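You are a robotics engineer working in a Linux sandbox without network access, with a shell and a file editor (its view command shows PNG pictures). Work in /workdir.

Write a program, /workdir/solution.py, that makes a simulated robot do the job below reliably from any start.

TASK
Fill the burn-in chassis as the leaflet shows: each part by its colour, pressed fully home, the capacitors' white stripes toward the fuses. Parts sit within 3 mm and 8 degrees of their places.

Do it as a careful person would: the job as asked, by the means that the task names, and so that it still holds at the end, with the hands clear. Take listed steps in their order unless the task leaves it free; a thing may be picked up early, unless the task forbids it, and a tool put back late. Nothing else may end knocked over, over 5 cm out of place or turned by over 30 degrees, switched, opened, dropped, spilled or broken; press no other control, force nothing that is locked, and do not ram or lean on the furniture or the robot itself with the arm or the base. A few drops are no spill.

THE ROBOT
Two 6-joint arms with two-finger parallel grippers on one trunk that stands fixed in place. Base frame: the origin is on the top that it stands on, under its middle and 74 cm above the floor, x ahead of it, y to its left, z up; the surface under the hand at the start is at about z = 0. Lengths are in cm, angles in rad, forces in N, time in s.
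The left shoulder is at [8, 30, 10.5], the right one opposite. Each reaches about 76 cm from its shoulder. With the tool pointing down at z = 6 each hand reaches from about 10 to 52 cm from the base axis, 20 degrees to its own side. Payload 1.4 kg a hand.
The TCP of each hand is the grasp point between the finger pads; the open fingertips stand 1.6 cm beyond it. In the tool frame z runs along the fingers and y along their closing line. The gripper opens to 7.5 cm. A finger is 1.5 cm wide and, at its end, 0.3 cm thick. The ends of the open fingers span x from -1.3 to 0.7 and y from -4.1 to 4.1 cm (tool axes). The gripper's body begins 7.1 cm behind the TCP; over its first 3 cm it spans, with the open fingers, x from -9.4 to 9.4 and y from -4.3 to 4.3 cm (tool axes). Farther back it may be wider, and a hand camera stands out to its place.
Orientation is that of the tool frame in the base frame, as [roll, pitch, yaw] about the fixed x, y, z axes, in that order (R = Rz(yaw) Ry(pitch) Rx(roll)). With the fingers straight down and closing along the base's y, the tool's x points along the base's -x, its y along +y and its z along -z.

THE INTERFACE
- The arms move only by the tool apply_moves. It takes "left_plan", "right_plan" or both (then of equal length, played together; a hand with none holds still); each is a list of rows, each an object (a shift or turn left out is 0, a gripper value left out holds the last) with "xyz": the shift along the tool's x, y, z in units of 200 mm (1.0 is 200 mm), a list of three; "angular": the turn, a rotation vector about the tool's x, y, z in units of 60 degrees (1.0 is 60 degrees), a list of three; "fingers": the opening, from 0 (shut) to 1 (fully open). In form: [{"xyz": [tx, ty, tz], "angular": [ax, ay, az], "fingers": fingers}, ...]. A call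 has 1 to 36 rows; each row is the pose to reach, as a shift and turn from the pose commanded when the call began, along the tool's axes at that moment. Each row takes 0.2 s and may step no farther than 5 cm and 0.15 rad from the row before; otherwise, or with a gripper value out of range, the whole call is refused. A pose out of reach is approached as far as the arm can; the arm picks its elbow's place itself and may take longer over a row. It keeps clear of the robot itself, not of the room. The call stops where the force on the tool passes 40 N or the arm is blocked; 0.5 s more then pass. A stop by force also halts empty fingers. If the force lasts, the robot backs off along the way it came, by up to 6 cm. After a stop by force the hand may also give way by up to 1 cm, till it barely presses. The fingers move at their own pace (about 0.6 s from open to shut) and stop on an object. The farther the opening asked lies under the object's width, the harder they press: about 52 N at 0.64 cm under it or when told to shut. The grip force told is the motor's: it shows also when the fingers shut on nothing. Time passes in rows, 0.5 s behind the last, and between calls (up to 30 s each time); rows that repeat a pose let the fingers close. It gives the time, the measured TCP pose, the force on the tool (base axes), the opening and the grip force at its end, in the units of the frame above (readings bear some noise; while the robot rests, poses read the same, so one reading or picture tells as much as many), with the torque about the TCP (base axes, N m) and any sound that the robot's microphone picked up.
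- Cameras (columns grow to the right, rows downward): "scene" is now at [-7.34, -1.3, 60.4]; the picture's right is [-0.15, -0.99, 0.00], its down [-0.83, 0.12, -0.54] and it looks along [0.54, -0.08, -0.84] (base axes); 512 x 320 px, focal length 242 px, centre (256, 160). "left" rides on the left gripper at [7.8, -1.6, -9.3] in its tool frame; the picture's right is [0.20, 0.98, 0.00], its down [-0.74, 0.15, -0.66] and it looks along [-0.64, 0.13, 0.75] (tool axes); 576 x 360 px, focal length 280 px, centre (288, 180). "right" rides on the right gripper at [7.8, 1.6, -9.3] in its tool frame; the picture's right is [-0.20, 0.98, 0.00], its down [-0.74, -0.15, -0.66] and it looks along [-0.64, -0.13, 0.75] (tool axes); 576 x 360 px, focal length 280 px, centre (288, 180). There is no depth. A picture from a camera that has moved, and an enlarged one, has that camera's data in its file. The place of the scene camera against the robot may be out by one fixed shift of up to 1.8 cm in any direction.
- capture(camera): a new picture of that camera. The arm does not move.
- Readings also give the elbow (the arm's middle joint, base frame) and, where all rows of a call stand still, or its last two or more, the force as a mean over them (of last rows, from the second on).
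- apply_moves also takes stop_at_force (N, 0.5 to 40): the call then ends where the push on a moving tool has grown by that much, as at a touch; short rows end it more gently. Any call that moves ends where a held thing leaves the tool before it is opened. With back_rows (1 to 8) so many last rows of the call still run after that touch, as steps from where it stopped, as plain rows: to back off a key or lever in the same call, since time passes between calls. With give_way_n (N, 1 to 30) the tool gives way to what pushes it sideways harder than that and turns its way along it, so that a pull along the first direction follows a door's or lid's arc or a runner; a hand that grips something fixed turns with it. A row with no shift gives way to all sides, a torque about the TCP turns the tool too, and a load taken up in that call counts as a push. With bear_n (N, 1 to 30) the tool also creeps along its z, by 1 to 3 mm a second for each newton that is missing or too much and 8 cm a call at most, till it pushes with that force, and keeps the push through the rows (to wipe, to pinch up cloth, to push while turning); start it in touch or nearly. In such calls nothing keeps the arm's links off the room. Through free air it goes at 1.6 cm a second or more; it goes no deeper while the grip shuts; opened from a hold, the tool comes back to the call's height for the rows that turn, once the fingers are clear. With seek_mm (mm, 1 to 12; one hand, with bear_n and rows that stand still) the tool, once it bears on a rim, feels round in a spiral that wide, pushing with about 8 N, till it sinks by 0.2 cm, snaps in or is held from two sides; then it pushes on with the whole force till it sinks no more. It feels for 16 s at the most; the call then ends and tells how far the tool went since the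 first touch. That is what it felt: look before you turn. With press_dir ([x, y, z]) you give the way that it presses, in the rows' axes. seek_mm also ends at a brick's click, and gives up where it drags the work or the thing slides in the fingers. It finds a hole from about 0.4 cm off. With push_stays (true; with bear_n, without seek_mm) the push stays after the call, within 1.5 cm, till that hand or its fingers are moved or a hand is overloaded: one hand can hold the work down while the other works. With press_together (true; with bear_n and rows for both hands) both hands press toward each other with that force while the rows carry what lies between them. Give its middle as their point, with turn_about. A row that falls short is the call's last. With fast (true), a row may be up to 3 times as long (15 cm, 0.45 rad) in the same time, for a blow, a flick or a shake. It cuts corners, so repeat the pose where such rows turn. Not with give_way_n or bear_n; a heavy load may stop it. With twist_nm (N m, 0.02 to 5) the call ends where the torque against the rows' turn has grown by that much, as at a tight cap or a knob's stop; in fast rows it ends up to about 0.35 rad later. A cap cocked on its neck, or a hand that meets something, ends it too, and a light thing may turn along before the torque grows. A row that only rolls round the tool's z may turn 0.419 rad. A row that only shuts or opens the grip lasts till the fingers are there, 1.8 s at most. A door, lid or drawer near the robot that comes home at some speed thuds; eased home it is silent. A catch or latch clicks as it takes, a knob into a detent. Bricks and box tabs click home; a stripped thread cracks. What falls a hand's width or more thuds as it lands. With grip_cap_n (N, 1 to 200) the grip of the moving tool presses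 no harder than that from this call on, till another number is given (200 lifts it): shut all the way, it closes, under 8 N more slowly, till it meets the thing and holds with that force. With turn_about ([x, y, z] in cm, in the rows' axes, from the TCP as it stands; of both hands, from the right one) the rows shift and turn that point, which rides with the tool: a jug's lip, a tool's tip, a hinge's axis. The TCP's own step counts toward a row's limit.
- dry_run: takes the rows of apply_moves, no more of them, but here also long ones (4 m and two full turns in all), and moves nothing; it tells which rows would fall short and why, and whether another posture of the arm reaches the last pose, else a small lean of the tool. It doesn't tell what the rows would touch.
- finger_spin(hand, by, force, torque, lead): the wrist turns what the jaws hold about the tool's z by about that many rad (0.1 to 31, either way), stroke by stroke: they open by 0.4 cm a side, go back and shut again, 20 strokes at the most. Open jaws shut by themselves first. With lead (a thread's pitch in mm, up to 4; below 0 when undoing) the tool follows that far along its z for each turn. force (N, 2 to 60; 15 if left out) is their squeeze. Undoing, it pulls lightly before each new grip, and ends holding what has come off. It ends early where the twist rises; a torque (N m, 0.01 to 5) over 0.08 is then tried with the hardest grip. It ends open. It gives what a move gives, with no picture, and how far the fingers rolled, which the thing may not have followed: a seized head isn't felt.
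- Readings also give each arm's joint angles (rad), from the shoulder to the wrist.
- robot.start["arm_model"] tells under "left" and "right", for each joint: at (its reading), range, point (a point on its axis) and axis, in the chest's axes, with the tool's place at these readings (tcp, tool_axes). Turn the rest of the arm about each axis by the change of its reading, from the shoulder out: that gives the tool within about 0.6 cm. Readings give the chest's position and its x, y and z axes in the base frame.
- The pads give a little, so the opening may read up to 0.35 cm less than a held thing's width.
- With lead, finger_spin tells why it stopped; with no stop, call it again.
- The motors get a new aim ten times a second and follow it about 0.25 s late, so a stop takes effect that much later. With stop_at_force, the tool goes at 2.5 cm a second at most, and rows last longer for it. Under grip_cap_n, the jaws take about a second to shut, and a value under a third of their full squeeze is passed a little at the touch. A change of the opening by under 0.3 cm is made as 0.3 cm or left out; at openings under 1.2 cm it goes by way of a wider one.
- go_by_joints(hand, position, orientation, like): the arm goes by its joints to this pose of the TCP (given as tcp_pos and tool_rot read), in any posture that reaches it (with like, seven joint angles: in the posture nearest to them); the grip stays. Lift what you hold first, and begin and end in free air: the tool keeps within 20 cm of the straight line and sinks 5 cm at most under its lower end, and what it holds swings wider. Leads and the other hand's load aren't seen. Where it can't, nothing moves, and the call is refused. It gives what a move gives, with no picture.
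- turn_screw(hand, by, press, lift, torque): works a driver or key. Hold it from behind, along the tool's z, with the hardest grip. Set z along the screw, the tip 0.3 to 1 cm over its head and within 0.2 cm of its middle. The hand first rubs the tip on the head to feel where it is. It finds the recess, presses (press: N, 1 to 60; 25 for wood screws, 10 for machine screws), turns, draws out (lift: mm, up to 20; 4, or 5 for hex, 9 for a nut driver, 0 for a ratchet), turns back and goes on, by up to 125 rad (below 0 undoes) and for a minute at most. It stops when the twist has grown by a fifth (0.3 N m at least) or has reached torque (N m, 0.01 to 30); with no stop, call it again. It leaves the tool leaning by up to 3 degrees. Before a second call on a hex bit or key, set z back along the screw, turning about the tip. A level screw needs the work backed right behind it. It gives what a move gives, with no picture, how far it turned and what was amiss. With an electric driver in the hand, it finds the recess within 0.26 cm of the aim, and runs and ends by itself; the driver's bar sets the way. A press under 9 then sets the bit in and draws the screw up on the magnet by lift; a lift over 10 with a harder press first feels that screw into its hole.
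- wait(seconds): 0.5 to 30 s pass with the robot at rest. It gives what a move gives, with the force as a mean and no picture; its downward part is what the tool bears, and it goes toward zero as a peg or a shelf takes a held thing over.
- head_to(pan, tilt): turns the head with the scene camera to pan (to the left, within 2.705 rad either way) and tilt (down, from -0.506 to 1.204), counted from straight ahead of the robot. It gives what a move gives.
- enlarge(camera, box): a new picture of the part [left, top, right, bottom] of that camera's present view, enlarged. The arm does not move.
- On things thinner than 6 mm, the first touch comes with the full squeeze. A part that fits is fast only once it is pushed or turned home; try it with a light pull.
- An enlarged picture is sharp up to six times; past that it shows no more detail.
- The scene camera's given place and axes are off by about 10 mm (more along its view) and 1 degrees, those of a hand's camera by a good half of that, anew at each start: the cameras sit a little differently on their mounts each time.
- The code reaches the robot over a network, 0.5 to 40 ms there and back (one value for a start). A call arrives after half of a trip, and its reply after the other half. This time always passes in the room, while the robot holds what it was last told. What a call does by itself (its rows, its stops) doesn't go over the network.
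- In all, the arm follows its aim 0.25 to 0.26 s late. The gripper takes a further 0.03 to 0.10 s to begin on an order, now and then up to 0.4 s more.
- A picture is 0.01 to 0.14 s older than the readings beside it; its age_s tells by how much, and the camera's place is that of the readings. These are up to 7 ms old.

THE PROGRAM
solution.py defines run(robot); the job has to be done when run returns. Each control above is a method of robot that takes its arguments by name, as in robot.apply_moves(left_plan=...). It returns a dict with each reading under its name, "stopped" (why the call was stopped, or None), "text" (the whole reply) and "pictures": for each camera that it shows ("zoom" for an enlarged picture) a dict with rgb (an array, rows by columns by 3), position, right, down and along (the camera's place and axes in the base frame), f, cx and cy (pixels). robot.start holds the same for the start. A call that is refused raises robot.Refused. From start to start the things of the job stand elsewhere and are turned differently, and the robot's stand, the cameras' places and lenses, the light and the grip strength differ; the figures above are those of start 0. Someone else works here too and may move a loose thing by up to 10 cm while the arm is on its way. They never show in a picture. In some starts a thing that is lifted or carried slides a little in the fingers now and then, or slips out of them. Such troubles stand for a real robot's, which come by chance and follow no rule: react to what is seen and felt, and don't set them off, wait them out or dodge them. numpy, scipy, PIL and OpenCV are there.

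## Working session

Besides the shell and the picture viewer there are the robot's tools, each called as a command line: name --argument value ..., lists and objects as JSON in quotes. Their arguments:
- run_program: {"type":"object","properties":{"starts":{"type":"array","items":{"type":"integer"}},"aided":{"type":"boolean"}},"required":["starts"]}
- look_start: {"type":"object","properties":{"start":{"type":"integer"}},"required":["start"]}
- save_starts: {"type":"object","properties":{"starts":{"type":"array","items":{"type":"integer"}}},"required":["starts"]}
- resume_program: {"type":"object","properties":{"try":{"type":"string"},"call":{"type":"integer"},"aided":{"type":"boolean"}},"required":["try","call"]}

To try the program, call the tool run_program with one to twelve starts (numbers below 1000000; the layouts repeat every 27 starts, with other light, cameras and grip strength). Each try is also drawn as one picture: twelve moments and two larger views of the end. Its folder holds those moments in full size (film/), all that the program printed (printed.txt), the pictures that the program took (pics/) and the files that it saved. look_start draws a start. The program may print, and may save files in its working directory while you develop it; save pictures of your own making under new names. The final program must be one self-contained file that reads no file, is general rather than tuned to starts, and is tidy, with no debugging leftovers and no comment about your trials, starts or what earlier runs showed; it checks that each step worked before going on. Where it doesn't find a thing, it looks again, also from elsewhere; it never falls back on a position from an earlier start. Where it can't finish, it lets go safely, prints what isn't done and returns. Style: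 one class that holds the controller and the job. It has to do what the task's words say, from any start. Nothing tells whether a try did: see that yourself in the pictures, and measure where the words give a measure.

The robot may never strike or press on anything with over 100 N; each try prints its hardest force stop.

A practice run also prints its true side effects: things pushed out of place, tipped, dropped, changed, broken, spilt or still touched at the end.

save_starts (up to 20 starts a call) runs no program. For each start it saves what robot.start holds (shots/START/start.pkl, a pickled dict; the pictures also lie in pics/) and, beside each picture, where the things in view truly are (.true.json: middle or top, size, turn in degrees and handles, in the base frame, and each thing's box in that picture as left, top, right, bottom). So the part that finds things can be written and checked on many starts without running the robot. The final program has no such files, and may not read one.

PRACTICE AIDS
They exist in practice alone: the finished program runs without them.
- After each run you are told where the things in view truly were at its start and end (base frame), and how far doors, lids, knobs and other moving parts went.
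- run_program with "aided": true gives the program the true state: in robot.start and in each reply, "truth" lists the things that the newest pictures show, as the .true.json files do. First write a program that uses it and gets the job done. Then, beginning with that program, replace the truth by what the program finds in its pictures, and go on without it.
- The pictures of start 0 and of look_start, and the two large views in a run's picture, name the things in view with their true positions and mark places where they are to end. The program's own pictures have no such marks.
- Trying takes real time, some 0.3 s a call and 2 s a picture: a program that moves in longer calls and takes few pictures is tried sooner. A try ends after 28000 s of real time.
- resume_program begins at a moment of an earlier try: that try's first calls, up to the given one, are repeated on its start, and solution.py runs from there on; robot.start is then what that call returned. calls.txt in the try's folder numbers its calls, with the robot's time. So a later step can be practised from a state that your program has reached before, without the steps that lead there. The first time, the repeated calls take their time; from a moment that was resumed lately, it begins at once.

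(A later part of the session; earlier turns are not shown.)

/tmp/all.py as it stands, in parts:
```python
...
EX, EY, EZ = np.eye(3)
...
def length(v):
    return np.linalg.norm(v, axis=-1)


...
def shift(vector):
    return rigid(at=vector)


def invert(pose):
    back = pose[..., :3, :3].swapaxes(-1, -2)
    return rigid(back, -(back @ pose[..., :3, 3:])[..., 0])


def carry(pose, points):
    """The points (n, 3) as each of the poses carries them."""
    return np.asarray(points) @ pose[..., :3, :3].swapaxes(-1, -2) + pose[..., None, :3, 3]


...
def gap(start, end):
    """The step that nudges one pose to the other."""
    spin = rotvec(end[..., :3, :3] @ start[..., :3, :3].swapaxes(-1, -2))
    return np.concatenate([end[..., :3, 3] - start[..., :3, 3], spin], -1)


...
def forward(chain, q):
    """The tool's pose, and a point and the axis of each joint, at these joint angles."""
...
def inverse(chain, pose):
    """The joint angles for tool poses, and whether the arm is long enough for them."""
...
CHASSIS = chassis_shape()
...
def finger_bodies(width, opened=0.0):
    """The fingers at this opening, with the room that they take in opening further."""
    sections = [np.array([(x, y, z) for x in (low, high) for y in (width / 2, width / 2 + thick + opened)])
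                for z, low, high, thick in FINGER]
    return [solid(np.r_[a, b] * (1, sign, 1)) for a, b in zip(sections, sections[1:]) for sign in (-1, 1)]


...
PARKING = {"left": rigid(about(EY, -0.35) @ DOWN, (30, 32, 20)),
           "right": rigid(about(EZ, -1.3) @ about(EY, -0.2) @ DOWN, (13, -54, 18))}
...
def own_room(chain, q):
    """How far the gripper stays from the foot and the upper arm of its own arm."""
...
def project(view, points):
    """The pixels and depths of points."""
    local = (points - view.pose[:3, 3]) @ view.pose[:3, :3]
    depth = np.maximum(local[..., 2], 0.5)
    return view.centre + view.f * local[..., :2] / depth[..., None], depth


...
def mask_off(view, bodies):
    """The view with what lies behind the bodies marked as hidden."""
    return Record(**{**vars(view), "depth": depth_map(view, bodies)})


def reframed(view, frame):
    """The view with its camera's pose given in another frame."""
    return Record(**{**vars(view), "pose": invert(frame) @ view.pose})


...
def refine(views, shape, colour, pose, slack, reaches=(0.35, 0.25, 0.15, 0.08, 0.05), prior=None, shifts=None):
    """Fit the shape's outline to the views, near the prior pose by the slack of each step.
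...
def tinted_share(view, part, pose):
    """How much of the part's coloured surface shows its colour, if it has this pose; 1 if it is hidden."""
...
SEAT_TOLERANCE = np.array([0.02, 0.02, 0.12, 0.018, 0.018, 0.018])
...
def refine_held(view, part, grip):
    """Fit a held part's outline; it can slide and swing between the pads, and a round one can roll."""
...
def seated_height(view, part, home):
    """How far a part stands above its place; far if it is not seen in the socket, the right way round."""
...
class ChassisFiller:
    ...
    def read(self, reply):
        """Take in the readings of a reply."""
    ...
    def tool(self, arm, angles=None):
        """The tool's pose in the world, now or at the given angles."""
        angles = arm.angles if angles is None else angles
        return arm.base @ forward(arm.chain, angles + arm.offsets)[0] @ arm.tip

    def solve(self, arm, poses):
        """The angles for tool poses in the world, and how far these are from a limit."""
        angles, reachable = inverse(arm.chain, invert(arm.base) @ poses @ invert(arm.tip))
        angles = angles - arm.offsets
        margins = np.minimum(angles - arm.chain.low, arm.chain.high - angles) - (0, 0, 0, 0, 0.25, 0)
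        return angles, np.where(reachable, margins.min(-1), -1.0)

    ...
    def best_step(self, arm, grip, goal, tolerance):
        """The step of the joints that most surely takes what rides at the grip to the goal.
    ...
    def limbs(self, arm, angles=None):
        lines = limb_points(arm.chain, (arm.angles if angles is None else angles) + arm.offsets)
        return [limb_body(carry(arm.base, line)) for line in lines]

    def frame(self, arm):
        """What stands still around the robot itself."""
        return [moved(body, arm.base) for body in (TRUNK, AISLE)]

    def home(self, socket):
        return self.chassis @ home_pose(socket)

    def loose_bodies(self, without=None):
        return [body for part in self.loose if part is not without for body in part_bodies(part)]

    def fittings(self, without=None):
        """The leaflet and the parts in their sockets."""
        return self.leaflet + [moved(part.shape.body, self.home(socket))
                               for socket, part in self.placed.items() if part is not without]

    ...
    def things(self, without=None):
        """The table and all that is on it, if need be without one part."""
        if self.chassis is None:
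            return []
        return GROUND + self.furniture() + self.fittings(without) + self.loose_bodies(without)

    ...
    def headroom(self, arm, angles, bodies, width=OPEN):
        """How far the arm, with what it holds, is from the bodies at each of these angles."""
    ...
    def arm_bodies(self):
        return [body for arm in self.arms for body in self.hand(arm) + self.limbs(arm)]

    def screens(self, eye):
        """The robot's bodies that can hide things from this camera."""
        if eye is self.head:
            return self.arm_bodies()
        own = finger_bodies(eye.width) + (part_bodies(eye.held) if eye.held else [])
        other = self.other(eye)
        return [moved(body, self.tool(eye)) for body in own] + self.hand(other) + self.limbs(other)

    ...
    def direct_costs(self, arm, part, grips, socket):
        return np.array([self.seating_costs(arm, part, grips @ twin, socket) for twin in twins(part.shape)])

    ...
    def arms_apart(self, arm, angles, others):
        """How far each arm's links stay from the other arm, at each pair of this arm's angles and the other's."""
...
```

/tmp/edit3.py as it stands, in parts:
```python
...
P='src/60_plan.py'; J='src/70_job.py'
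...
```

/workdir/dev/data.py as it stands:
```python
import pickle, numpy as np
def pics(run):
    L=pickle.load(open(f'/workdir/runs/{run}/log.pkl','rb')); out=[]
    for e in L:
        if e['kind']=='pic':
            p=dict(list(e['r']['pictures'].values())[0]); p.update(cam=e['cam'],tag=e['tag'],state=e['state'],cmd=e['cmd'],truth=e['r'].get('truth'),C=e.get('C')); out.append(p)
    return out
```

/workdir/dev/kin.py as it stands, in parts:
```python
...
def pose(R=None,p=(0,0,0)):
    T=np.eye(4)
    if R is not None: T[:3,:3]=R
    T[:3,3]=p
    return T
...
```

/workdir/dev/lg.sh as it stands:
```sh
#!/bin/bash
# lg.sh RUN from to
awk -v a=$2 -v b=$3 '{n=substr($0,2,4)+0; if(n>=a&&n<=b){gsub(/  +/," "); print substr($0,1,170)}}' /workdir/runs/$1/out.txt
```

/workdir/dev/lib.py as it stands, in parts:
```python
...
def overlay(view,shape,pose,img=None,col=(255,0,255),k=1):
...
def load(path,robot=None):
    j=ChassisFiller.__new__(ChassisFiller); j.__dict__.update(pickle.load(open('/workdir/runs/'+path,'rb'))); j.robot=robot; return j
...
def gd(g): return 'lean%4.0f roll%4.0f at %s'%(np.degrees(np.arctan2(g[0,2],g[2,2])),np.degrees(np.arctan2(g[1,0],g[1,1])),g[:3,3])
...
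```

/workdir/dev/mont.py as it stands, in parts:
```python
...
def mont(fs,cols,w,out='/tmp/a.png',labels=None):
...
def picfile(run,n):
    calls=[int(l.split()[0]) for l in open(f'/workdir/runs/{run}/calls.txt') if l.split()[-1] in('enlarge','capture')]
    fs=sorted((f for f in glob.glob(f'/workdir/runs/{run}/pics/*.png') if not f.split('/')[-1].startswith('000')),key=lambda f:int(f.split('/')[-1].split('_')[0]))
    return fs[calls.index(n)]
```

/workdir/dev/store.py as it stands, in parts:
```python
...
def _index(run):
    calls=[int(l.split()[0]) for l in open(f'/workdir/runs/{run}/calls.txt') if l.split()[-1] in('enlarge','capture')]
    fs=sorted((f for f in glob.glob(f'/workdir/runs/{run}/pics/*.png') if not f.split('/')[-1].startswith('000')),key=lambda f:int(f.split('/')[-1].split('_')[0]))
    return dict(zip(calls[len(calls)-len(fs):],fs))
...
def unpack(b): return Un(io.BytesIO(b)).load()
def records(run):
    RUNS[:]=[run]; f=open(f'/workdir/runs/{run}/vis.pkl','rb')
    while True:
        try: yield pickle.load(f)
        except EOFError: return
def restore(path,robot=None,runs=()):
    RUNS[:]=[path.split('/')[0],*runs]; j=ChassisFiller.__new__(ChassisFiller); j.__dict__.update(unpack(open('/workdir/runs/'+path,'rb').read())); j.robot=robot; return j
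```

```bash
cd /workdir; grep -h '!!\|Setback' runs/031*/out.txt | cut -c15- | sed 's/[0-9.]\+/#/g' | sort | uniq -c | sort -rn | cut -c1-330 | head -40
```

```text
     78 ** Setback: the fingers did not get round the part
     27   !! apply_moves None ['left hand out of reach, approached as far as the arm can: row # (row #: the arm would meet the other arm; short by # cm and # rad)']
     21 ** Setback: the sockets are not seen
     18 ** Setback: the arm fell short
     15 ** Setback: it found no way there; nothing moved
     15 ** Setback: a part is no longer where it was
     11 ** Setback: the part does not lie as it seemed to
     10   !! apply_moves stopped in row # (left hand): the force on the tool passed its limit at # N (the readings are from after the stop); the commanded pose is now the measured one []
      8 ** Setback: the fingers did not close on the part
      7 ** Setback: the part does not stand in its socket
      7 ** Setback: stopped in row # (left hand): the force on the tool passed its limit at # N (the readings are from after the stop); the commanded pose is now the measured one
      6 ** Setback: no part for J# is found within reach
      5 ** Setback: the pins do not find their holes
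      4 ** Setback: the pose is out of reach
      4 ** Setback: the part is not seen in the fingers
      4   !! apply_moves None ['right hand out of reach, approached as far as the arm can: row # (row #: joint # at its end (# is at the shoulder); short by # cm and # rad)']
      3 ** Setback: the part cannot be seated with this grip
      3 ** Setback: no part for C# is found within reach
      3   !! apply_moves stopped in row # (right hand): the force on the tool passed its limit at # N (the readings are from after the stop); the commanded pose is now the measured one []
      2 ** Setback: the part is not seen in the other hand
      2 ** Setback: stopped in row # (left hand): the arm was blocked (arm near the other arm); the commanded pose is now the measured one
      2 ** Setback: no part for K# is found within reach
      2   !! apply_moves stopped in row # (left hand): the arm was blocked (arm near the other arm); the commanded pose is now the measured one []
      1 ** Setback: the part looks different from each side
      1 ** Setback: the part does not go home
      1 ** Setback: stopped in row # (right hand): the force on the tool passed its limit at # N (the readings are from after the stop); the commanded pose is now the measured one
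      1 ** Setback: stopped in row # (left hand): the held thing left the tool; the commanded pose is now the measured one
      1 ** Setback: stopped in row # (left hand): the arm was blocked; the commanded pose is now the measured one
      1 ** Setback: no grip was found that seats the part
      1   !! apply_moves stopped in row # (left hand): the held thing left the tool; the commanded pose is now the measured one []
      1   !! apply_moves stopped in row # (left hand): the arm was blocked; the commanded pose is now the measured one []
      1   !! apply_moves None ['left hand out of reach, approached as far as the arm can: row # (row #: joint # at its end (# is at the shoulder); short by # cm and # rad)']
      1   !! apply_moves None ["left hand out of reach, approached as far as the arm can: row # (row #: the arm would meet the robot's body; short by # cm and # rad)"]
```

```bash
cd /workdir && grep -H 'would meet\|near the other\|at its end\|was blocked' runs/031*/out.txt | grep '!!' | sed 's/runs.031_start//; s/.out.txt//; s/!! apply_moves//; s/None .*arm can: //; s/; the commanded.*//' | tr -s ' ' | cut -c1-120 | awk '{k=$1; if(c[substr($1,1,2)]++<7) print}'; cat > dev/t27.py <<'E'
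exec(open('/workdir/dev/lib.py').read())
for s in sys.argv[1:]:
    j=restore(s); l,r=j.arms
    print(s,'apart %.1f'%j.arms_apart(l,l.angles[None],r.angles[None])[0],[ (invert(j.stand)@j.tool(a))[:3,3].round() for a in j.arms],l.q,r.q)
    for a in j.arms: print('   ',carry(invert(j.stand)@a.base,forward(a.chain,a.q)[1][1:5]).round().tolist())
E
ls runs/031_start8/s8[0-4]*.pkl runs/031_start23/s5[5-8]*.pkl | tr '\n' ' '
```

```text
13:[1265 1618.8] row 5 (row 5: joint 6 at its end (1 is at the shoulder); short by 0.6 cm and 0.017 rad)']
23:[ 557 802.5] row 15 (row 15: the arm would meet the other arm; short by 2.1 cm and 0.122 rad)']
23:[ 559 804.0] row 1 (row 1: the arm would meet the other arm; short by 0.6 cm and 0.0 rad)']
23:[ 580 836.0] row 21 (row 21: the arm would meet the other arm; short by 2.0 cm and 0.052 rad)']
23:[ 582 837.5] row 1 (row 1: the arm would meet the other arm; short by 2.5 cm and 0.035 rad)']
23:[ 602 868.5] row 21 (row 21: the arm would meet the other arm; short by 2.3 cm and 0.07 rad)']
23:[ 604 870.0] row 1 (row 1: the arm would meet the other arm; short by 1.2 cm and 0.017 rad)']
23:[ 624 900.6] row 20 (row 20: the arm would meet the other arm; short by 4.4 cm and 0.122 rad)']
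25:[ 639 905.8] row 11 (row 11: joint 6 at its end (1 is at the shoulder); short by 1.4 cm and 0.07 rad)']
25:[ 650 920.1] row 4 (row 4: joint 6 at its end (1 is at the shoulder); short by 1.4 cm and 0.035 rad)']
25:[ 657 929.8] row 3 (row 3: joint 6 at its end (1 is at the shoulder); short by 2.0 cm and 0.14 rad)']
25:[ 660 935.5] stopped in row 10 (left hand): the arm was blocked
25:[ 726 1044.0] row 1 (row 1: joint 4 at its end (1 is at the shoulder); short by 1.3 cm and 0.017 rad)']
8:[ 810 820.4] stopped in row 22 (left hand): the arm was blocked (arm near the other arm)
8:[ 819 833.2] row 22 (row 22: the arm would meet the other arm; short by 2.6 cm and 0.035 rad)']
8:[ 829 848.2] row 22 (row 22: the arm would meet the other arm; short by 3.5 cm and 0.052 rad)']
8:[ 831 849.7] row 1 (row 1: the arm would meet the other arm; short by 1.4 cm and 0.017 rad)']
8:[ 974 1063.9] row 22 (row 22: the arm would meet the other arm; short by 3.4 cm and 0.052 rad)']
8:[ 976 1065.5] row 2 (row 2: the arm would meet the other arm; short by 1.1 cm and 0.017 rad)']
8:[ 985 1078.0] row 22 (row 22: the arm would meet the other arm; short by 2.8 cm and 0.035 rad)']
runs/031_start23/s556.pkl runs/031_start23/s558.pkl runs/031_start23/s567.pkl runs/031_start23/s578.pkl runs/031_start23/s581.pkl runs/031_start23/s589.pkl runs/031_start8/s801.pkl runs/031_start8/s809.pkl runs/031_start8/s811.pkl runs/031_start8/s818.pkl runs/031_start8/s820.pkl runs/031_start8/s828.pkl runs/031_start8/s830.pkl runs/031_start8/s838.pkl runs/031_start8/s847.pkl 
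```

```bash
cd /workdir && python3 dev/t27.py 031_start8/s811.pkl 031_start8/s820.pkl 031_start23/s558.pkl 031_start23/s581.pkl; python3 -c "
import pickle;s=pickle.load(open('/workdir/shots/0/start.pkl','rb'));print(s['arm_model']['left']['point'],s['arm_model']['left']['range'])"; cat > /tmp/e.py <<'E'
exec(open('/workdir/dev/lib.py').read())
fs=[picfile('031_start8',n) for n in (812,813,814,815,816,817)if n in _index('031_start8')][:1]
import glob
print(sorted(glob.glob('/workdir/runs/031_start8/film/*')))
E
python3 /tmp/e.py; dev/lg.sh 031_start23 545 560
```

```text
031_start8/s811.pkl apart 7.7 [array([ 17., -17.,   7.]), array([ 10., -53.,  19.])] [-1.33  0.19 -0.13 -0.6  -0.06 -0.17] [-1.29 -0.54  0.37 -0.07 -0.   -0.01]
    [[5.0, 30.0, 11.0], [8.0, 15.0, 32.0], [13.0, -10.0, 31.0], [15.0, -17.0, 27.0]]
    [[4.0, -30.0, 10.0], [4.0, -27.0, 37.0], [10.0, -51.0, 43.0], [12.0, -56.0, 36.0]]
031_start8/s820.pkl apart 1.0 [array([ 11., -20.,   7.]), array([ 10., -53.,  19.])] [-1.45  0.23 -0.18 -0.64 -0.09 -0.19] [-1.29 -0.54  0.37 -0.07 -0.   -0.01]
    [[5.0, 30.0, 11.0], [6.0, 14.0, 31.0], [8.0, -11.0, 31.0], [9.0, -19.0, 27.0]]
    [[4.0, -30.0, 10.0], [4.0, -27.0, 37.0], [10.0, -51.0, 43.0], [12.0, -56.0, 36.0]]
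031_start23/s558.pkl apart 1.1 [array([ 18., -20.,   9.]), array([ 12., -55.,  18.])] [-1.46  0.49 -0.67 -0.11 -0.18  0.81] [-1.3  -0.53  0.39 -0.09 -0.   -0.  ]
    [[7.0, 28.0, 10.0], [9.0, 7.0, 26.0], [11.0, -18.0, 32.0], [12.0, -23.0, 26.0]]
    [[6.0, -32.0, 10.0], [5.0, -30.0, 37.0], [11.0, -54.0, 42.0], [13.0, -59.0, 36.0]]
031_start23/s581.pkl apart 0.9 [array([ 17., -19.,   8.]), array([ 12., -55.,  18.])] [-1.46  0.48 -0.62 -0.13 -0.18  0.87] [-1.3  -0.53  0.39 -0.09 -0.01  0.  ]
    [[7.0, 28.0, 10.0], [9.0, 7.0, 26.0], [11.0, -18.0, 31.0], [11.0, -23.0, 25.0]]
    [[6.0, -32.0, 10.0], [5.0, -30.0, 37.0], [12.0, -54.0, 42.0], [13.0, -59.0, 36.0]]
[[6.0, 30.0, -4.09], [8.0, 29.98, 0.0], [8.0, 29.98, 0.0], [19.28, 29.89, 23.87], [44.49, 29.7, 24.86], [48.37, 29.67, 17.42], [44.38, 29.66, 13.93]] [[-2.58309, 3.01942], [-1.53589, 2.05949], [0.0, 0.0], [0.03491, 3.05433], [-1.53589, 1.53589], [0.03491, 3.10669], [-2.05949, 2.05949]]
['/workdir/runs/031_start8/film/00_0s.png', '/workdir/runs/031_start8/film/01_41s.png', '/workdir/runs/031_start8/film/02_94s.png', '/workdir/runs/031_start8/film/03_147s.png', '/workdir/runs/031_start8/film/04_234s.png', '/workdir/runs/031_start8/film/05_368s.png', '/workdir/runs/031_start8/film/06_559s.png', '/workdir/runs/031_start8/film/07_725s.png', '/workdir/runs/031_start8/film/08_895s.png', '/workdir/runs/031_start8/film/09_1050s.png', '/workdir/runs/031_start8/film/10_1297s.png', '/workdir/runs/031_start8/film/11_1529s.png']
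[ 547 787.2] proud 0.24 left tilt 26 drift [-0.11 0.04 0.05] err [ 0.06 -0.06 -0.16]
[ 551 791.9] press (22, 38)
[ 553 795.7] F [-6.4 7.1 35.4]
[ 556 798.3] proud 0.22 left tilt 26 drift [-0.06 0.04 0.02] err [ 0.06 -0.06 -0.16]
[ 556 798.3] DONE C1 err [ 0.06 -0.06 -0.16]
[ 556 798.3] PICK C3 left brown [-14.09 0.57 2.19] cost 1.83 onward 1.49 lean -90 roll 15 at [0.89 0. 0.8 ] tilt 18 open 4.1
[ 557 802.5] !! apply_moves None ['left hand out of reach, approached as far as the arm can: row 15 (row 15: the arm would meet the other arm; short by 2.1 cm and 0.122 r
[ 558 803.2] ** Setback: the arm fell short
[ 559 804.0] !! apply_moves None ['left hand out of reach, approached as far as the arm can: row 1 (row 1: the arm would meet the other arm; short by 0.6 cm and 0.0 rad)'
[ 560 804.7] ** Setback: the arm fell short
```

```bash
cd /workdir && cat > dev/t28.py <<'E'
exec(open('/workdir/dev/lib.py').read())
HZ={'capacitor':5.75,'relay':5.15,'link':4.7,'fuse':4.7}
ims=[];lab=[];S={}
for d in sorted(glob.glob(f'/workdir/runs/{sys.argv[1]}*')):
    run=d.split('/')[-1]
    for kind,n,b in records(run):
        if kind!='seated_height': continue
        r=unpack(b); view,part,home=unpack(r['args']); nm=part.shape.name
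        c=[t for t in r['truth'] if nm in t['name']]; P=np.array([t['centre'] for t in c]).reshape(-1,3)
        if not len(P): continue
        t=c[length(P[:,:2]-(home[:2,3]+r['org'][:2])).argmin()]; off=length(np.array(t['centre'][:2])-home[:2,3]-r['org'][:2])
        h=t['centre'][2]-HZ[nm]; out=seated_height(view,part,home) if len(sys.argv)>2 else r['out']
        if off<1: S.setdefault(nm,[]).append((h,out))
        if abs(out-h)>.2:
            img=overlay(view,part.shape,shift(h*EZ)@home,k=2); u=(project(view,home[:3,3])[0]*2).astype(int).clip(130,[1152-130,720-130])
            ims.append(img[u[1]-130:u[1]+130,u[0]-130:u[0]+130]); lab.append(f'{run[9:]}@{n} {out:.2f} t{h:.1f} o{off:.1f}')
for k,v in S.items():
    v=np.array(v); ok=v[:,1]<9; e=v[ok,1]-v[ok,0]; print(k,len(v),'far',(~ok).sum(),'err mean %.2f sd %.2f'%(e.mean(),e.std()),'true h',np.unique(v[:,0].round(2),return_counts=True))
print(len(ims)); mont(ims[:28],7,260,labels=lab[:28])
E
python3 dev/t28.py 031
```

```text
capacitor 243 far 2 err mean 0.03 sd 0.04 true h (array([0.05, 0.15, 2.45]), array([227,  15,   1]))
relay 30 far 1 err mean 0.08 sd 0.11 true h (array([0.05, 0.15, 0.25, 0.35, 0.45, 1.25]), array([19,  4,  2,  3,  1,  1]))
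link 16 far 0 err mean 0.08 sd 0.05 true h (array([0. , 0.2]), array([12,  4]))
fuse 6 far 0 err mean 0.14 sd 0.14 true h (array([0. , 0.1, 0.2, 0.3]), array([2, 1, 2, 1]))
16
```

View /tmp/a.png

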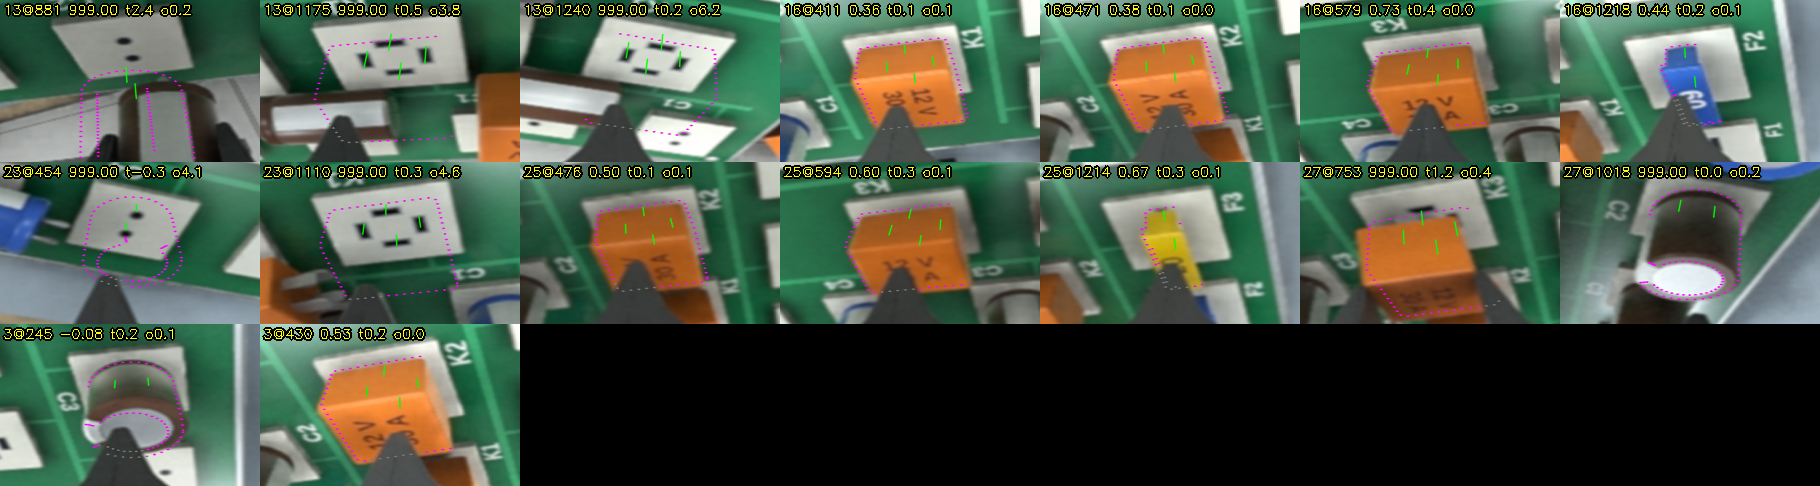

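```bash
cd /workdir && cat > dev/t29.py <<'E'
exec(open('/workdir/dev/lib.py').read())
ims=[]
for run in sys.argv[1:]:
    cks=sorted(int(f.split('/s')[-1][:-4]) for f in glob.glob(f'/workdir/runs/{run}/s*.pkl'))
    R=[(n,b) for kind,n,b in records(run) if kind=='align']; R=[(n,r) for n,r in ((n,unpack(b)) for n,b in R[-150:]) if r['eye']=='scene']
    n,r=R[-1]; j=restore(f'{run}/s{max(c for c in cks if c<n)}.pkl'); view=r['view']
    for a in j.arms: a.angles=inverse(a.chain,PARKING[a.name])[0]; a.held=None
    out=[]; img=None
    for s,p in j.placed.items():
        v=mask_off(view,j.things(p)+j.arm_bodies()); out.append('%s %.2f'%(s,tinted_share(v,p,j.home(s)))); img=overlay(v,p.shape,j.home(s),img)
    print(run,n,r['fits'],out); ims.append(img)
mont(ims,3,600)
E
python3 dev/t29.py 031_start3 031_start5 031_start16 031_start25 031_start27 031_start23
```

```text
031_start3 1282 [(0.3, 239, 0.9)] ['C1 0.83', 'C2 0.23', 'C3 0.19', 'C4 0.82', 'K1 0.96', 'K2 0.94', 'J1 0.77', 'J2 0.76']
031_start5 1286 [(0.3, 138, 0.83)] ['C1 0.80', 'C2 0.20', 'C4 0.79', 'C3 0.21', 'K1 0.85', 'K2 0.88', 'K3 0.89', 'J1 0.74']
031_start16 1151 [(0.3, 149, 0.75)] ['C1 0.75', 'C2 0.17', 'C3 0.14', 'C4 0.71', 'K1 0.92', 'K2 0.91', 'K3 0.90', 'J1 0.73']
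031_start25 1008 [(0.3, 256, 0.98)] ['C1 0.78', 'C2 0.31', 'C3 0.30', 'C4 0.78', 'K1 0.97', 'K2 0.94', 'K3 0.90', 'J2 0.74', 'J1 0.74']
031_start27 1300 [(0.3, 99, 0.93)] ['C1 0.81', 'C3 0.17', 'C4 0.75', 'K1 0.95', 'K2 0.95', 'K3 0.93', 'J1 0.73', 'C2 0.15', 'J2 0.74']
031_start23 1249 [(0.3, 326, 0.85)] ['C2 0.27', 'C1 0.75']
```

View /tmp/a.png

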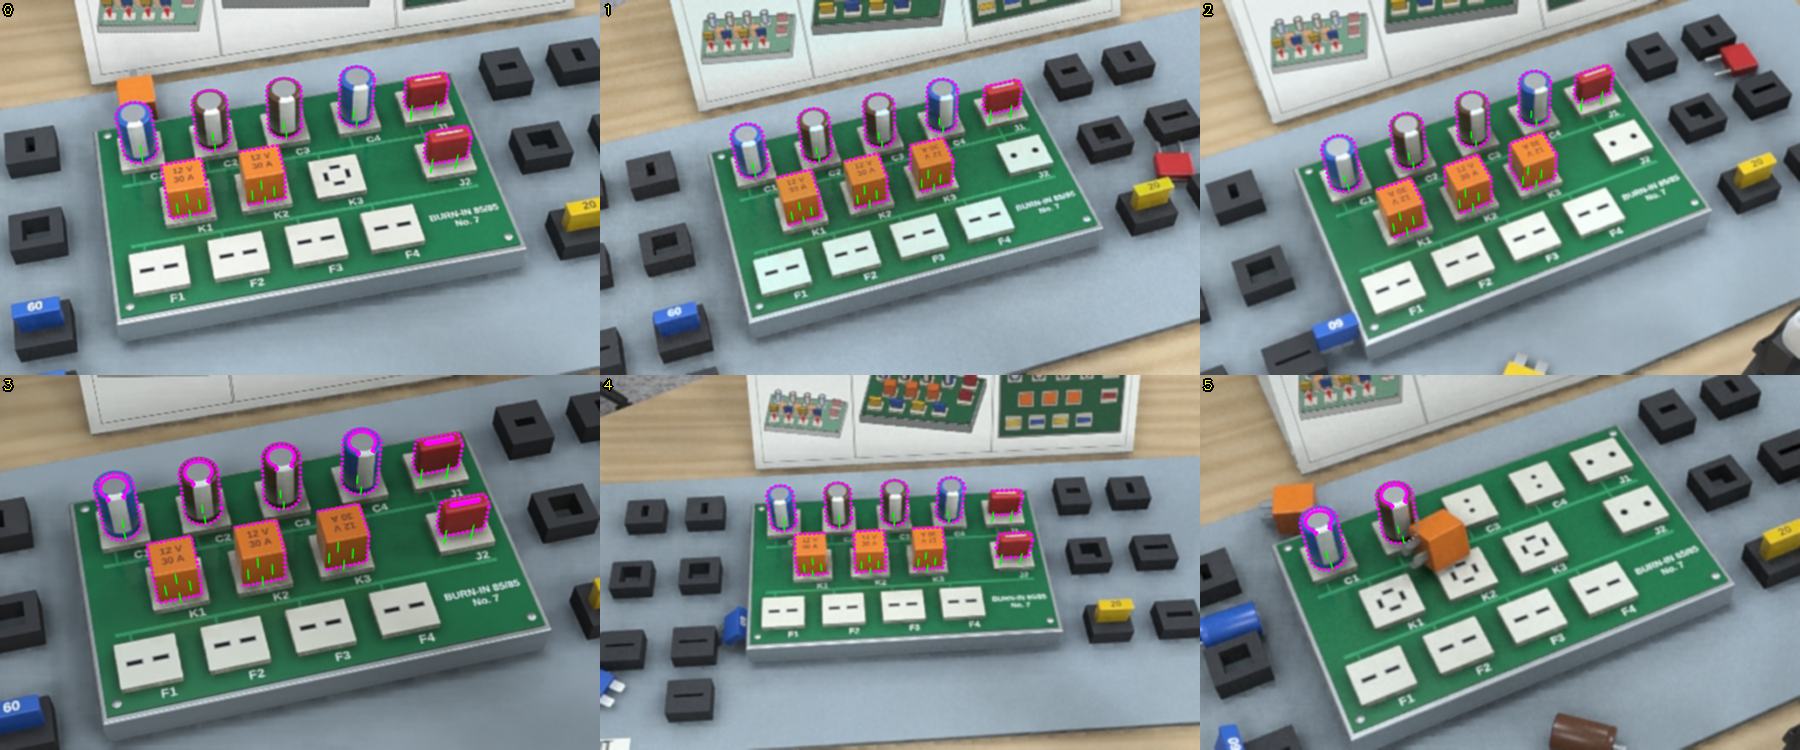

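```bash
cd /workdir && cat > dev/t30.py <<'E'
exec(open('/workdir/dev/lib.py').read())
ims=[];lab=[]
for run in sys.argv[1:]:
    cks=sorted(int(f.split('/s')[-1][:-4]) for f in glob.glob(f'/workdir/runs/{run}/s*.pkl'))
    bad=[int(l[1:5]) for l in open(f'/workdir/runs/{run}/out.txt') if 'sockets are not' in l]; last=-99
    for kind,n,b in list(records(run)):
        if kind=='align' and n in bad:
            if n-last<12: continue
            last=n; r=unpack(b); j=restore(f'{run}/s{n}.pkl'); arm=j.arms[r['eye']=='right']; view=r['view']; view.pose=r['prior']
            m=reframed(mask_off(view,j.fittings()+j.loose_bodies()+j.screens(arm)),j.chassis)
            f=refine([m],CHASSIS,'white',np.eye(4),.3*np.array([1, 1, 0.6, 0.02, 0.02, 0.025]),(0.3, 0.2, 0.12, 0.08, 0.05))
            ims.append(overlay(m,CHASSIS,f.pose)); lab.append(f'{run[9:]}@{n} {r["eye"]} {f.matched} {f.share:.2f}')
mont(ims[:12],4,470,labels=lab[:12])
E
python3 dev/t30.py 031_start3 031_start16 031_start25 031_start27 031_start5 031_start13
```

```text
(no output)
```

View /tmp/a.png

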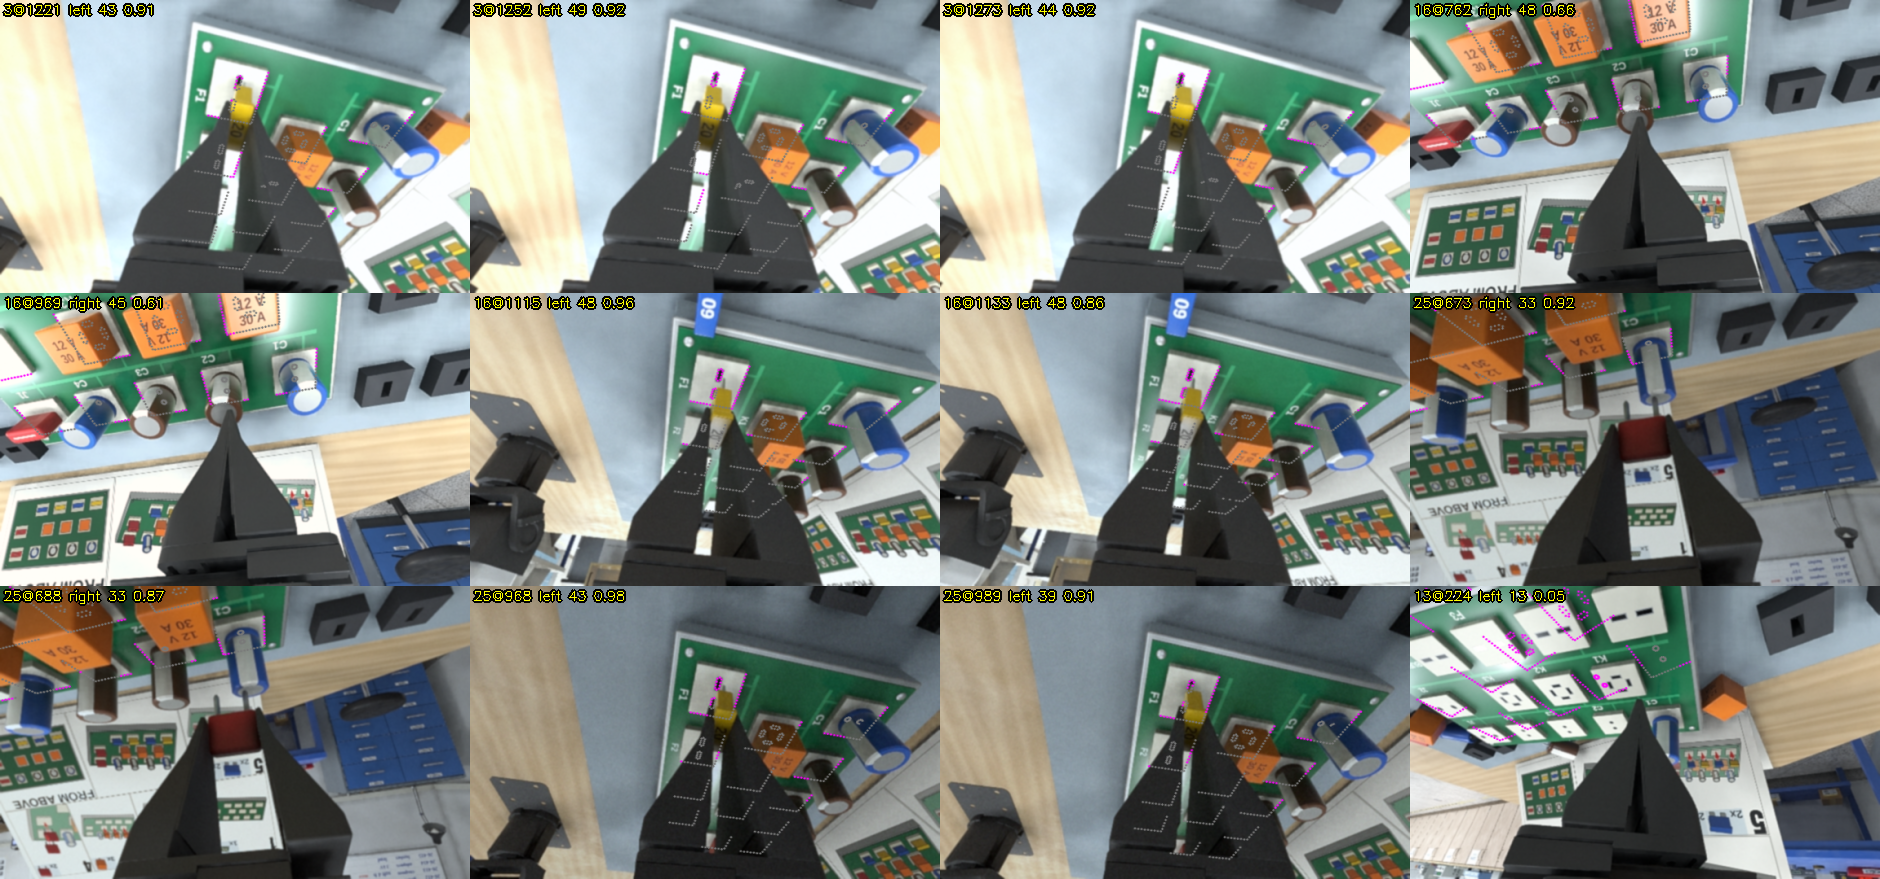

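```bash
cd /workdir && dev/lg.sh 031_start25 598 700 | grep -v "err \[.*\]$" | cut -c1-150; echo; dev/lg.sh 031_start8 203 290 | grep -v "\] err" | cut -c1-140 | head -40
```

```text
[ 598 847.5] press (22, 38)
[ 600 851.3] F [ 4.2 1.2 28.2]
[ 603 853.6] PICK J1 right red [ -0.07 -34.9 1.7 ] cost 3.26 onward 3.02 lean 90 roll 180 at [0.58 0. 1.1 ] tilt 2 open 4.7
[ 613 866.8] closed right w 3.01 lean 89 roll 0 at [-0.88 0. 1.23] miss [ 0.21 0.03 -0.18]
[ 615 868.7] held lean 91 roll 0 at [-0.88 -0.01 1.13] score 0.70 share 0.89 shown 0.84 moved 0.15
[ 615 868.7] PASS right cost 3.68
[ 615 868.7] meeting [ 0.09 -0.75 1.09 -1.08 -0.78 1.77] lean-150 roll -90 at [0.64 0. 1.57] room 0.29
[ 617 873.2] held lean 90 roll 0 at [-0.88 -0. 1.13] score 0.81 share 0.89 shown 0.86 moved 0.02
[ 619 877.2] offered [ 0.31 0.05 0.34 0.71 -0.51 0.49]
[ 621 878.7] offered [ 0.02 -0.16 -0.05 -0.36 -0.7 0.21]
[ 627 886.1] ** Setback: the fingers did not close on the part
[ 629 890.4] !! apply_moves stopped in row 9 (left hand): the force on the tool passed its limit at 44 N (the readings are from after the stop); the c
[ 630 891.1] ** Setback: stopped in row 9 (left hand): the force on the tool passed its limit at 44 N (the readings are from after the stop); the comm
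[ 633 896.2] held lean 76 roll -1 at [-0.73 0.01 1.05] score 0.84 share 0.88 shown 0.88 moved 0.52
[ 633 896.2] PASS right cost 3.61
[ 634 897.8] !! apply_moves stopped in row 5 (left hand): the force on the tool passed its limit at 49 N (the readings are from after the stop); the c
[ 635 898.6] ** Setback: stopped in row 5 (left hand): the force on the tool passed its limit at 49 N (the readings are from after the stop); the comm
[ 637 902.4] !! apply_moves stopped in row 6 (left hand): the force on the tool passed its limit at 45 N (the readings are from after the stop); the c
[ 638 903.1] ** Setback: stopped in row 6 (left hand): the force on the tool passed its limit at 45 N (the readings are from after the stop); the comm
[ 639 905.8] !! apply_moves None ['right hand out of reach, approached as far as the arm can: row 11 (row 11: joint 6 at its end (1 is at the shoulder
[ 640 906.6] ** Setback: the arm fell short
[ 641 906.6] held lean 69 roll -0 at [-0.74 -0.02 1.26] score 0.97 share 1.00 shown 0.91 moved 0.38
[ 641 906.6] PASS right cost 3.65
[ 642 908.6] !! apply_moves stopped in row 7 (left hand): the force on the tool passed its limit at 49 N (the readings are from after the stop); the c
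[ 643 909.4] ** Setback: stopped in row 7 (left hand): the force on the tool passed its limit at 49 N (the readings are from after the stop); the comm
[ 645 913.2] !! apply_moves stopped in row 6 (left hand): the force on the tool passed its limit at 45 N (the readings are from after the stop); the c
[ 646 913.9] ** Setback: stopped in row 6 (left hand): the force on the tool passed its limit at 45 N (the readings are from after the stop); the comm
[ 647 916.0] press (-8,)
[ 649 918.7] press (-16,)
[ 650 920.1] !! apply_moves None ['right hand out of reach, approached as far as the arm can: row 4 (row 4: joint 6 at its end (1 is at the shoulder);
[ 650 920.1] ** Setback: it found no way there; nothing moved
[ 651 920.1] held lean 70 roll -0 at [-0.69 -0.01 1.26] score 0.97 share 1.00 shown 0.92 moved 0.08
[ 651 920.1] PASS right cost 3.51
[ 652 922.9] !! apply_moves stopped in row 11 (left hand): the force on the tool passed its limit at 48 N (the readings are from after the stop); the 
[ 653 923.6] ** Setback: stopped in row 11 (left hand): the force on the tool passed its limit at 48 N (the readings are from after the stop); the com
[ 655 927.8] !! apply_moves stopped in row 8 (left hand): the force on the tool passed its limit at 48 N (the readings are from after the stop); the c
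[ 656 928.5] ** Setback: stopped in row 8 (left hand): the force on the tool passed its limit at 48 N (the readings are from after the stop); the comm
[ 656 928.5] ** Setback: the pose is out of reach
[ 656 928.5] PUT right
[ 657 929.8] !! apply_moves None ['right hand out of reach, approached as far as the arm can: row 3 (row 3: joint 6 at its end (1 is at the shoulder);
[ 658 930.6] ** Setback: the arm fell short
[ 660 935.5] !! apply_moves stopped in row 10 (left hand): the arm was blocked; the commanded pose is now the measured one []
[ 661 936.2] ** Setback: stopped in row 10 (left hand): the arm was blocked; the commanded pose is now the measured one
[ 670 946.5] survey 5
[ 671 946.5] held lean 33 roll 0 at [-0.63 0.01 1.27] score 0.67 share 0.97 shown 0.86 moved 0.94
[ 671 946.5] SEAT C2 right lean 33 roll 0 at [-0.63 0.01 1.27]
[ 673 952.5] align right [(0.3,), (0.8,), (2.0,)] [0.04 0.03 0.29] [([32.5, -11.0, 2.5], -90.0)]
[ 673 952.5] ** Setback: the sockets are not seen
[ 676 958.1] held lean 32 roll 0 at [-0.67 -0.01 1.29] score 0.79 share 0.94 shown 0.88 moved 0.08
[ 676 958.1] SEAT C2 right lean 32 roll 0 at [-0.67 -0.01 1.29]
[ 678 962.5] align right [(0.3,), (0.8,), (2.0,)] [0.04 0.03 0.29] [([32.5, -11.0, 2.5], -90.0)]
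[ 678 962.5] ** Setback: the sockets are not seen
[ 681 968.2] held lean 33 roll 0 at [-0.69 -0.01 1.28] score 0.83 share 1.00 shown 0.88 moved 0.04
[ 681 968.2] SEAT C2 right lean 33 roll 0 at [-0.69 -0.01 1.28]
[ 683 972.1] align right [(0.3,), (0.8,), (2.0,)] [0.04 0.03 0.29] [([32.5, -11.0, 2.5], -90.0)]
[ 683 972.1] ** Setback: the sockets are not seen
[ 686 977.5] held lean 33 roll 0 at [-0.7 -0.01 1.26] score 0.83 share 1.00 shown 0.88 moved 0.03
[ 686 977.5] SEAT C2 right lean 33 roll 0 at [-0.7 -0.01 1.26]
[ 688 981.2] align right [(0.3,), (0.8,), (2.0,)] [0.04 0.03 0.29] [([32.5, -11.0, 2.5], -90.0)]
[ 688 981.2] ** Setback: the sockets are not seen
[ 690 987.0] PUT right

[ 203 281.8] held lean -90 roll 140 at [ 1.06 -0.02 1.1 ] score 0.50 share 0.98 shown 0.75 moved 0.32
[ 203 281.8] PASS left cost 1.38
[ 203 281.8] meeting [-0.89 -0.1 0.43 -0.5 0.93 -1.8 ] lean 0 roll -90 at [0. 0. 1.87] room 0.64
[ 206 291.2] held lean -91 roll 139 at [ 1.07 -0.01 1.08] score 0.70 share 0.98 shown 0.84 moved 0.05
[ 209 299.7] offered [-0.11 0.02 -0.14 -0.26 0.37 -1.94]
[ 211 301.3] offered [-0.02 -0.07 0.02 -0.11 -0.08 -0.26]
[ 217 308.5] closed right w 2.41 lean -0 roll -89 at [0.27 0. 1.83] miss [-0.32 -0.16 0.06]
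[ 221 312.2] held lean -0 roll -89 at [ 0.23 -0. 1.72] score 0.39 share 1.00 shown 0.66 moved 0.12
[ 222 316.9] SEAT C2 right lean -0 roll -89 at [ 0.23 -0. 1.72]
[ 226 326.4] held lean -0 roll -89 at [0.2 0. 1.75] score 0.16 share 0.96 shown 0.35 moved 0.05
[ 250 345.8] press (16,)
[ 251 347.8] F [-1.8 -1.7 13.4]
[ 277 367.6] press (16,)
[ 278 369.5] F [-1.3 -1. 13.7]
```

```bash
cd /workdir && dev/lg.sh 031_start8 222 300 | grep "pins\|press" | cut -c1-140 | head -22; cat > dev/t31.py <<'E'
exec(open('/workdir/dev/lib.py').read())
run=sys.argv[1]; ns=[int(x) for x in sys.argv[2:]]; ims=[]
cks=sorted(int(f.split('/s')[-1][:-4]) for f in glob.glob(f'/workdir/runs/{run}/s*.pkl'))
for kind,n,b in list(records(run)):
    if kind=='align' and n in ns:
        r=unpack(b); j=restore(f'{run}/s{min(c for c in cks if c>=n)}.pkl'); arm=j.arms[r['eye']=='right']; view=r['view']
        img=overlay(reframed(view,r['after']),CHASSIS,np.eye(4),k=3,col=(255,255,0))
        part=arm.held
        if not part: j=restore(f'{run}/s{max(c for c in cks if c<n)}.pkl'); arm=j.arms[r['eye']=='right']; part=arm.held
        view.pose=arm.mount; m=mask_off(view,finger_bodies(arm.width)); f=refine_held(m,part,part.pose); overlay(m,part.shape,f.pose,img,k=3)
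        u=(project(view,f.pose[:3,3])[0]*3).astype(int).clip(240,[1728-240,1080-240]); ims.append(img[u[1]-240:u[1]+240,u[0]-240:u[0]+240]); print(n,gd(f.pose),f.matched,f.share)
mont(ims,4,480)
E
python3 dev/t31.py 031_start8 229 249 253 280
```

```text
[ 229 329.0] pins [-3.69 6.09 12.49 -0.49 -0.43 1.12] grip [0.19 0. 1.77] err [ 0.14 -0.08 -0.05]
[ 232 331.1] pins [-0.51 4.21 8.84 -2.74 -1.13 -2.14] grip [0.2 0. 1.76] err [ 0.13 0.03 -0.02]
[ 235 333.1] pins [-4.66 10.46 9.35 -1.15 -0.33 -0.54] grip [0.19 0. 1.77] err [ 0.15 -0.01 -0.07]
[ 238 335.2] pins [-6.02 12.95 9.33 -1.4 -0.44 -0.3 ] grip [0.19 0. 1.76] err [ 0.11 -0.05 0.03]
[ 241 337.3] pins [-5.72 12.45 9.27 -1.46 -0.47 -0.45] grip [0.19 0. 1.76] err [0.14 0. 0.03]
[ 244 339.4] pins [-5.95 12.94 9.15 -1.46 -0.45 -0.46] grip [0.19 0. 1.76] err [ 0.12 -0.05 0.01]
[ 247 341.5] pins [-5.59 12.32 8.96 -1.45 -0.39 -0.65] grip [0.19 0. 1.77] err [ 0.15 -0.01 -0. ]
[ 250 345.8] press (16,)
[ 253 348.7] pins [-6.49 11.67 0.16 -3.94 -0.41 0.11] grip [0.22 0. 1.74] err [0.16 0.03 0.01]
[ 256 350.7] pins [-9.3 18.06 7.38 -3.65 -1.32 1.08] grip [0.2 0. 1.75] err [ 0.14 0.05 -0.07]
[ 259 352.8] pins [-3.87 8.71 8.41 -1.5 -0.36 -0.72] grip [0.19 0. 1.77] err [ 0.13 -0.07 -0.06]
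[ 262 354.9] pins [-5.29 11.33 8.54 -1.55 -0.36 -0.37] grip [0.19 0. 1.76] err [ 0.19 -0.11 -0.05]
[ 265 357.0] pins [-4.68 10.16 8.53 -1.47 -0.34 -0.64] grip [0.19 0. 1.76] err [ 0.15 -0.03 -0.05]
[ 268 359.1] pins [-4.36 9.38 8.37 -1.5 -0.37 -0.68] grip [0.19 0. 1.77] err [ 0.18 -0. -0.06]
[ 271 361.1] pins [-5.73 11.83 8.51 -1.61 -0.4 -0.36] grip [0.19 0. 1.77] err [ 0.14 -0.06 -0.05]
[ 274 363.2] pins [-5.29 11.22 8.6 -1.54 -0.37 -0.49] grip [0.19 0. 1.76] err [ 0.19 -0.02 -0.04]
[ 277 367.6] press (16,)
[ 280 370.4] pins [-6.7 11.51 -0.06 -3.71 -0.23 0.39] grip [0.21 0. 1.74] err [ 0.15 0. -0.01]
[ 283 372.6] pins [-11.46 20.51 6.75 -3.43 -0.88 1.39] grip [ 0.2 -0. 1.74] err [ 0.14 -0.01 -0.03]
[ 286 374.7] pins [-4.47 8.86 6.91 -2.67 -0.57 -0.5 ] grip [0.19 0. 1.77] err [ 0.16 -0.01 -0.01]
[ 289 376.8] pins [-4.64 11.3 7.03 -2.81 -0.55 -1.91] grip [0.19 0. 1.75] err [ 0.14 -0.06 -0. ]
[ 292 378.9] pins [-5.54 11.55 7.22 -2.76 -0.62 -0.83] grip [0.2 0. 1.75] err [ 0.15 -0.03 0.02]
229 lean  -0 roll -89 at [0.2  0.   1.76] 67 0.9571428571428572
253 lean  -0 roll -89 at [0.22 0.   1.73] 65 0.9285714285714286
280 lean  -0 roll -89 at [0.22 0.   1.73] 65 0.9285714285714286
```

View /tmp/a.png

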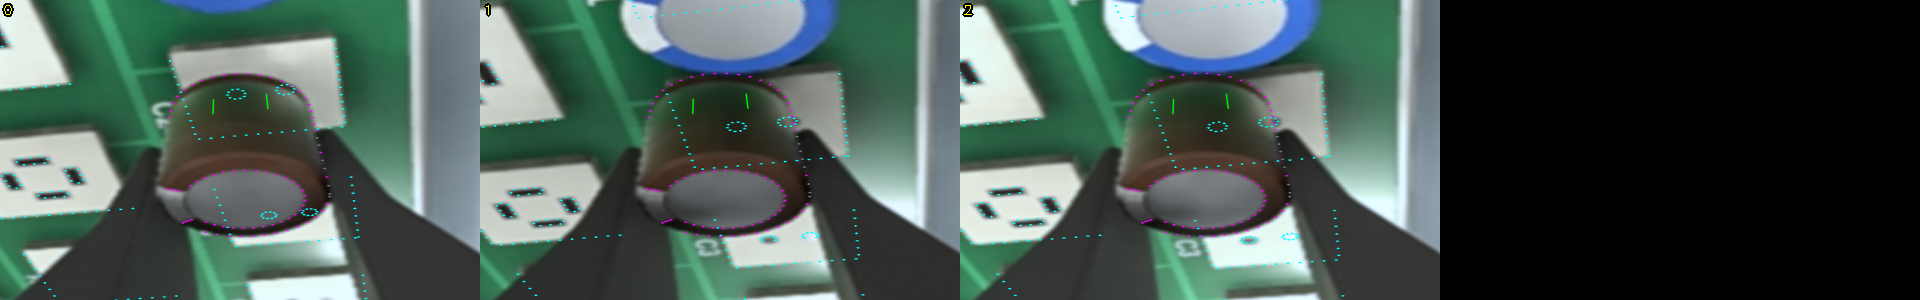

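```bash
cd /workdir && ls runs/031_start8/s[23]*.pkl | tr '\n' ' '; cat > /tmp/e.py <<'E'
exec(open('/workdir/dev/lib.py').read())
j=restore('031_start8/s363.pkl'); a=j.arms[1]; p=a.held
print(a.q,a.aim,(a.aim-a.q)*1000,a.sense); print(a.chain.low,a.chain.high)
for h in (0,1.4,3): print(j.solve(a,shift(h*EZ)@j.home('C2')@invert(p.pose)))
print(j.direct_costs(a,p,p.pose[None],'C2'), gap(j.home('C2'),j.tool(a)@p.pose),a.offsets)
tips=p.pose@shift(p.shape.tips.mean(0)); goal=shift(.6*EZ)@j.home('C2')@shift(p.shape.half[2]*EZ)
print(j.best_step(a,tips,goal,SEAT_TOLERANCE)*1000)
print(j.limbs(a)[1].points.mean(0), j.headroom(a,a.angles[None],j.frame(a)),own_room(a.chain,a.q))
E
python3 /tmp/e.py
```

```text
runs/031_start8/s203.pkl runs/031_start8/s222.pkl runs/031_start8/s363.pkl runs/031_start8/s366.pkl [ 0.43  0.07  0.   -0.05 -0.01  1.97] [ 0.41  0.07  0.   -0.05 -0.02  1.96] [-16.55  -0.53  -1.4    1.56  -0.85  -1.59] [-1. -1.  1. -1. -1.  1.]
[-2.59 -1.99 -1.25 -2.96 -1.54 -2.07] [3.01 1.61 1.77 0.11 1.54 2.05]
(array([ 0.34,  0.07,  0.07, -0.12, -0.06,  1.92]), array(0.13))
(array([ 0.34,  0.07,  0.01, -0.06, -0.06,  1.92]), array(0.13))
(array([ 0.34,  0.08, -0.05,  0.  , -0.06,  1.92]), array(0.11))
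[[0.14]] [-1.3   2.43  1.59 -0.04 -0.02  0.05] [ 0.04  0.   -0.02 -0.02  0.06 -0.02]
[-86.61   6.24   0.     0.   -45.86 -33.31]
[-7.23 -1.43 33.4 ] [6.] 14.639858464996312
```

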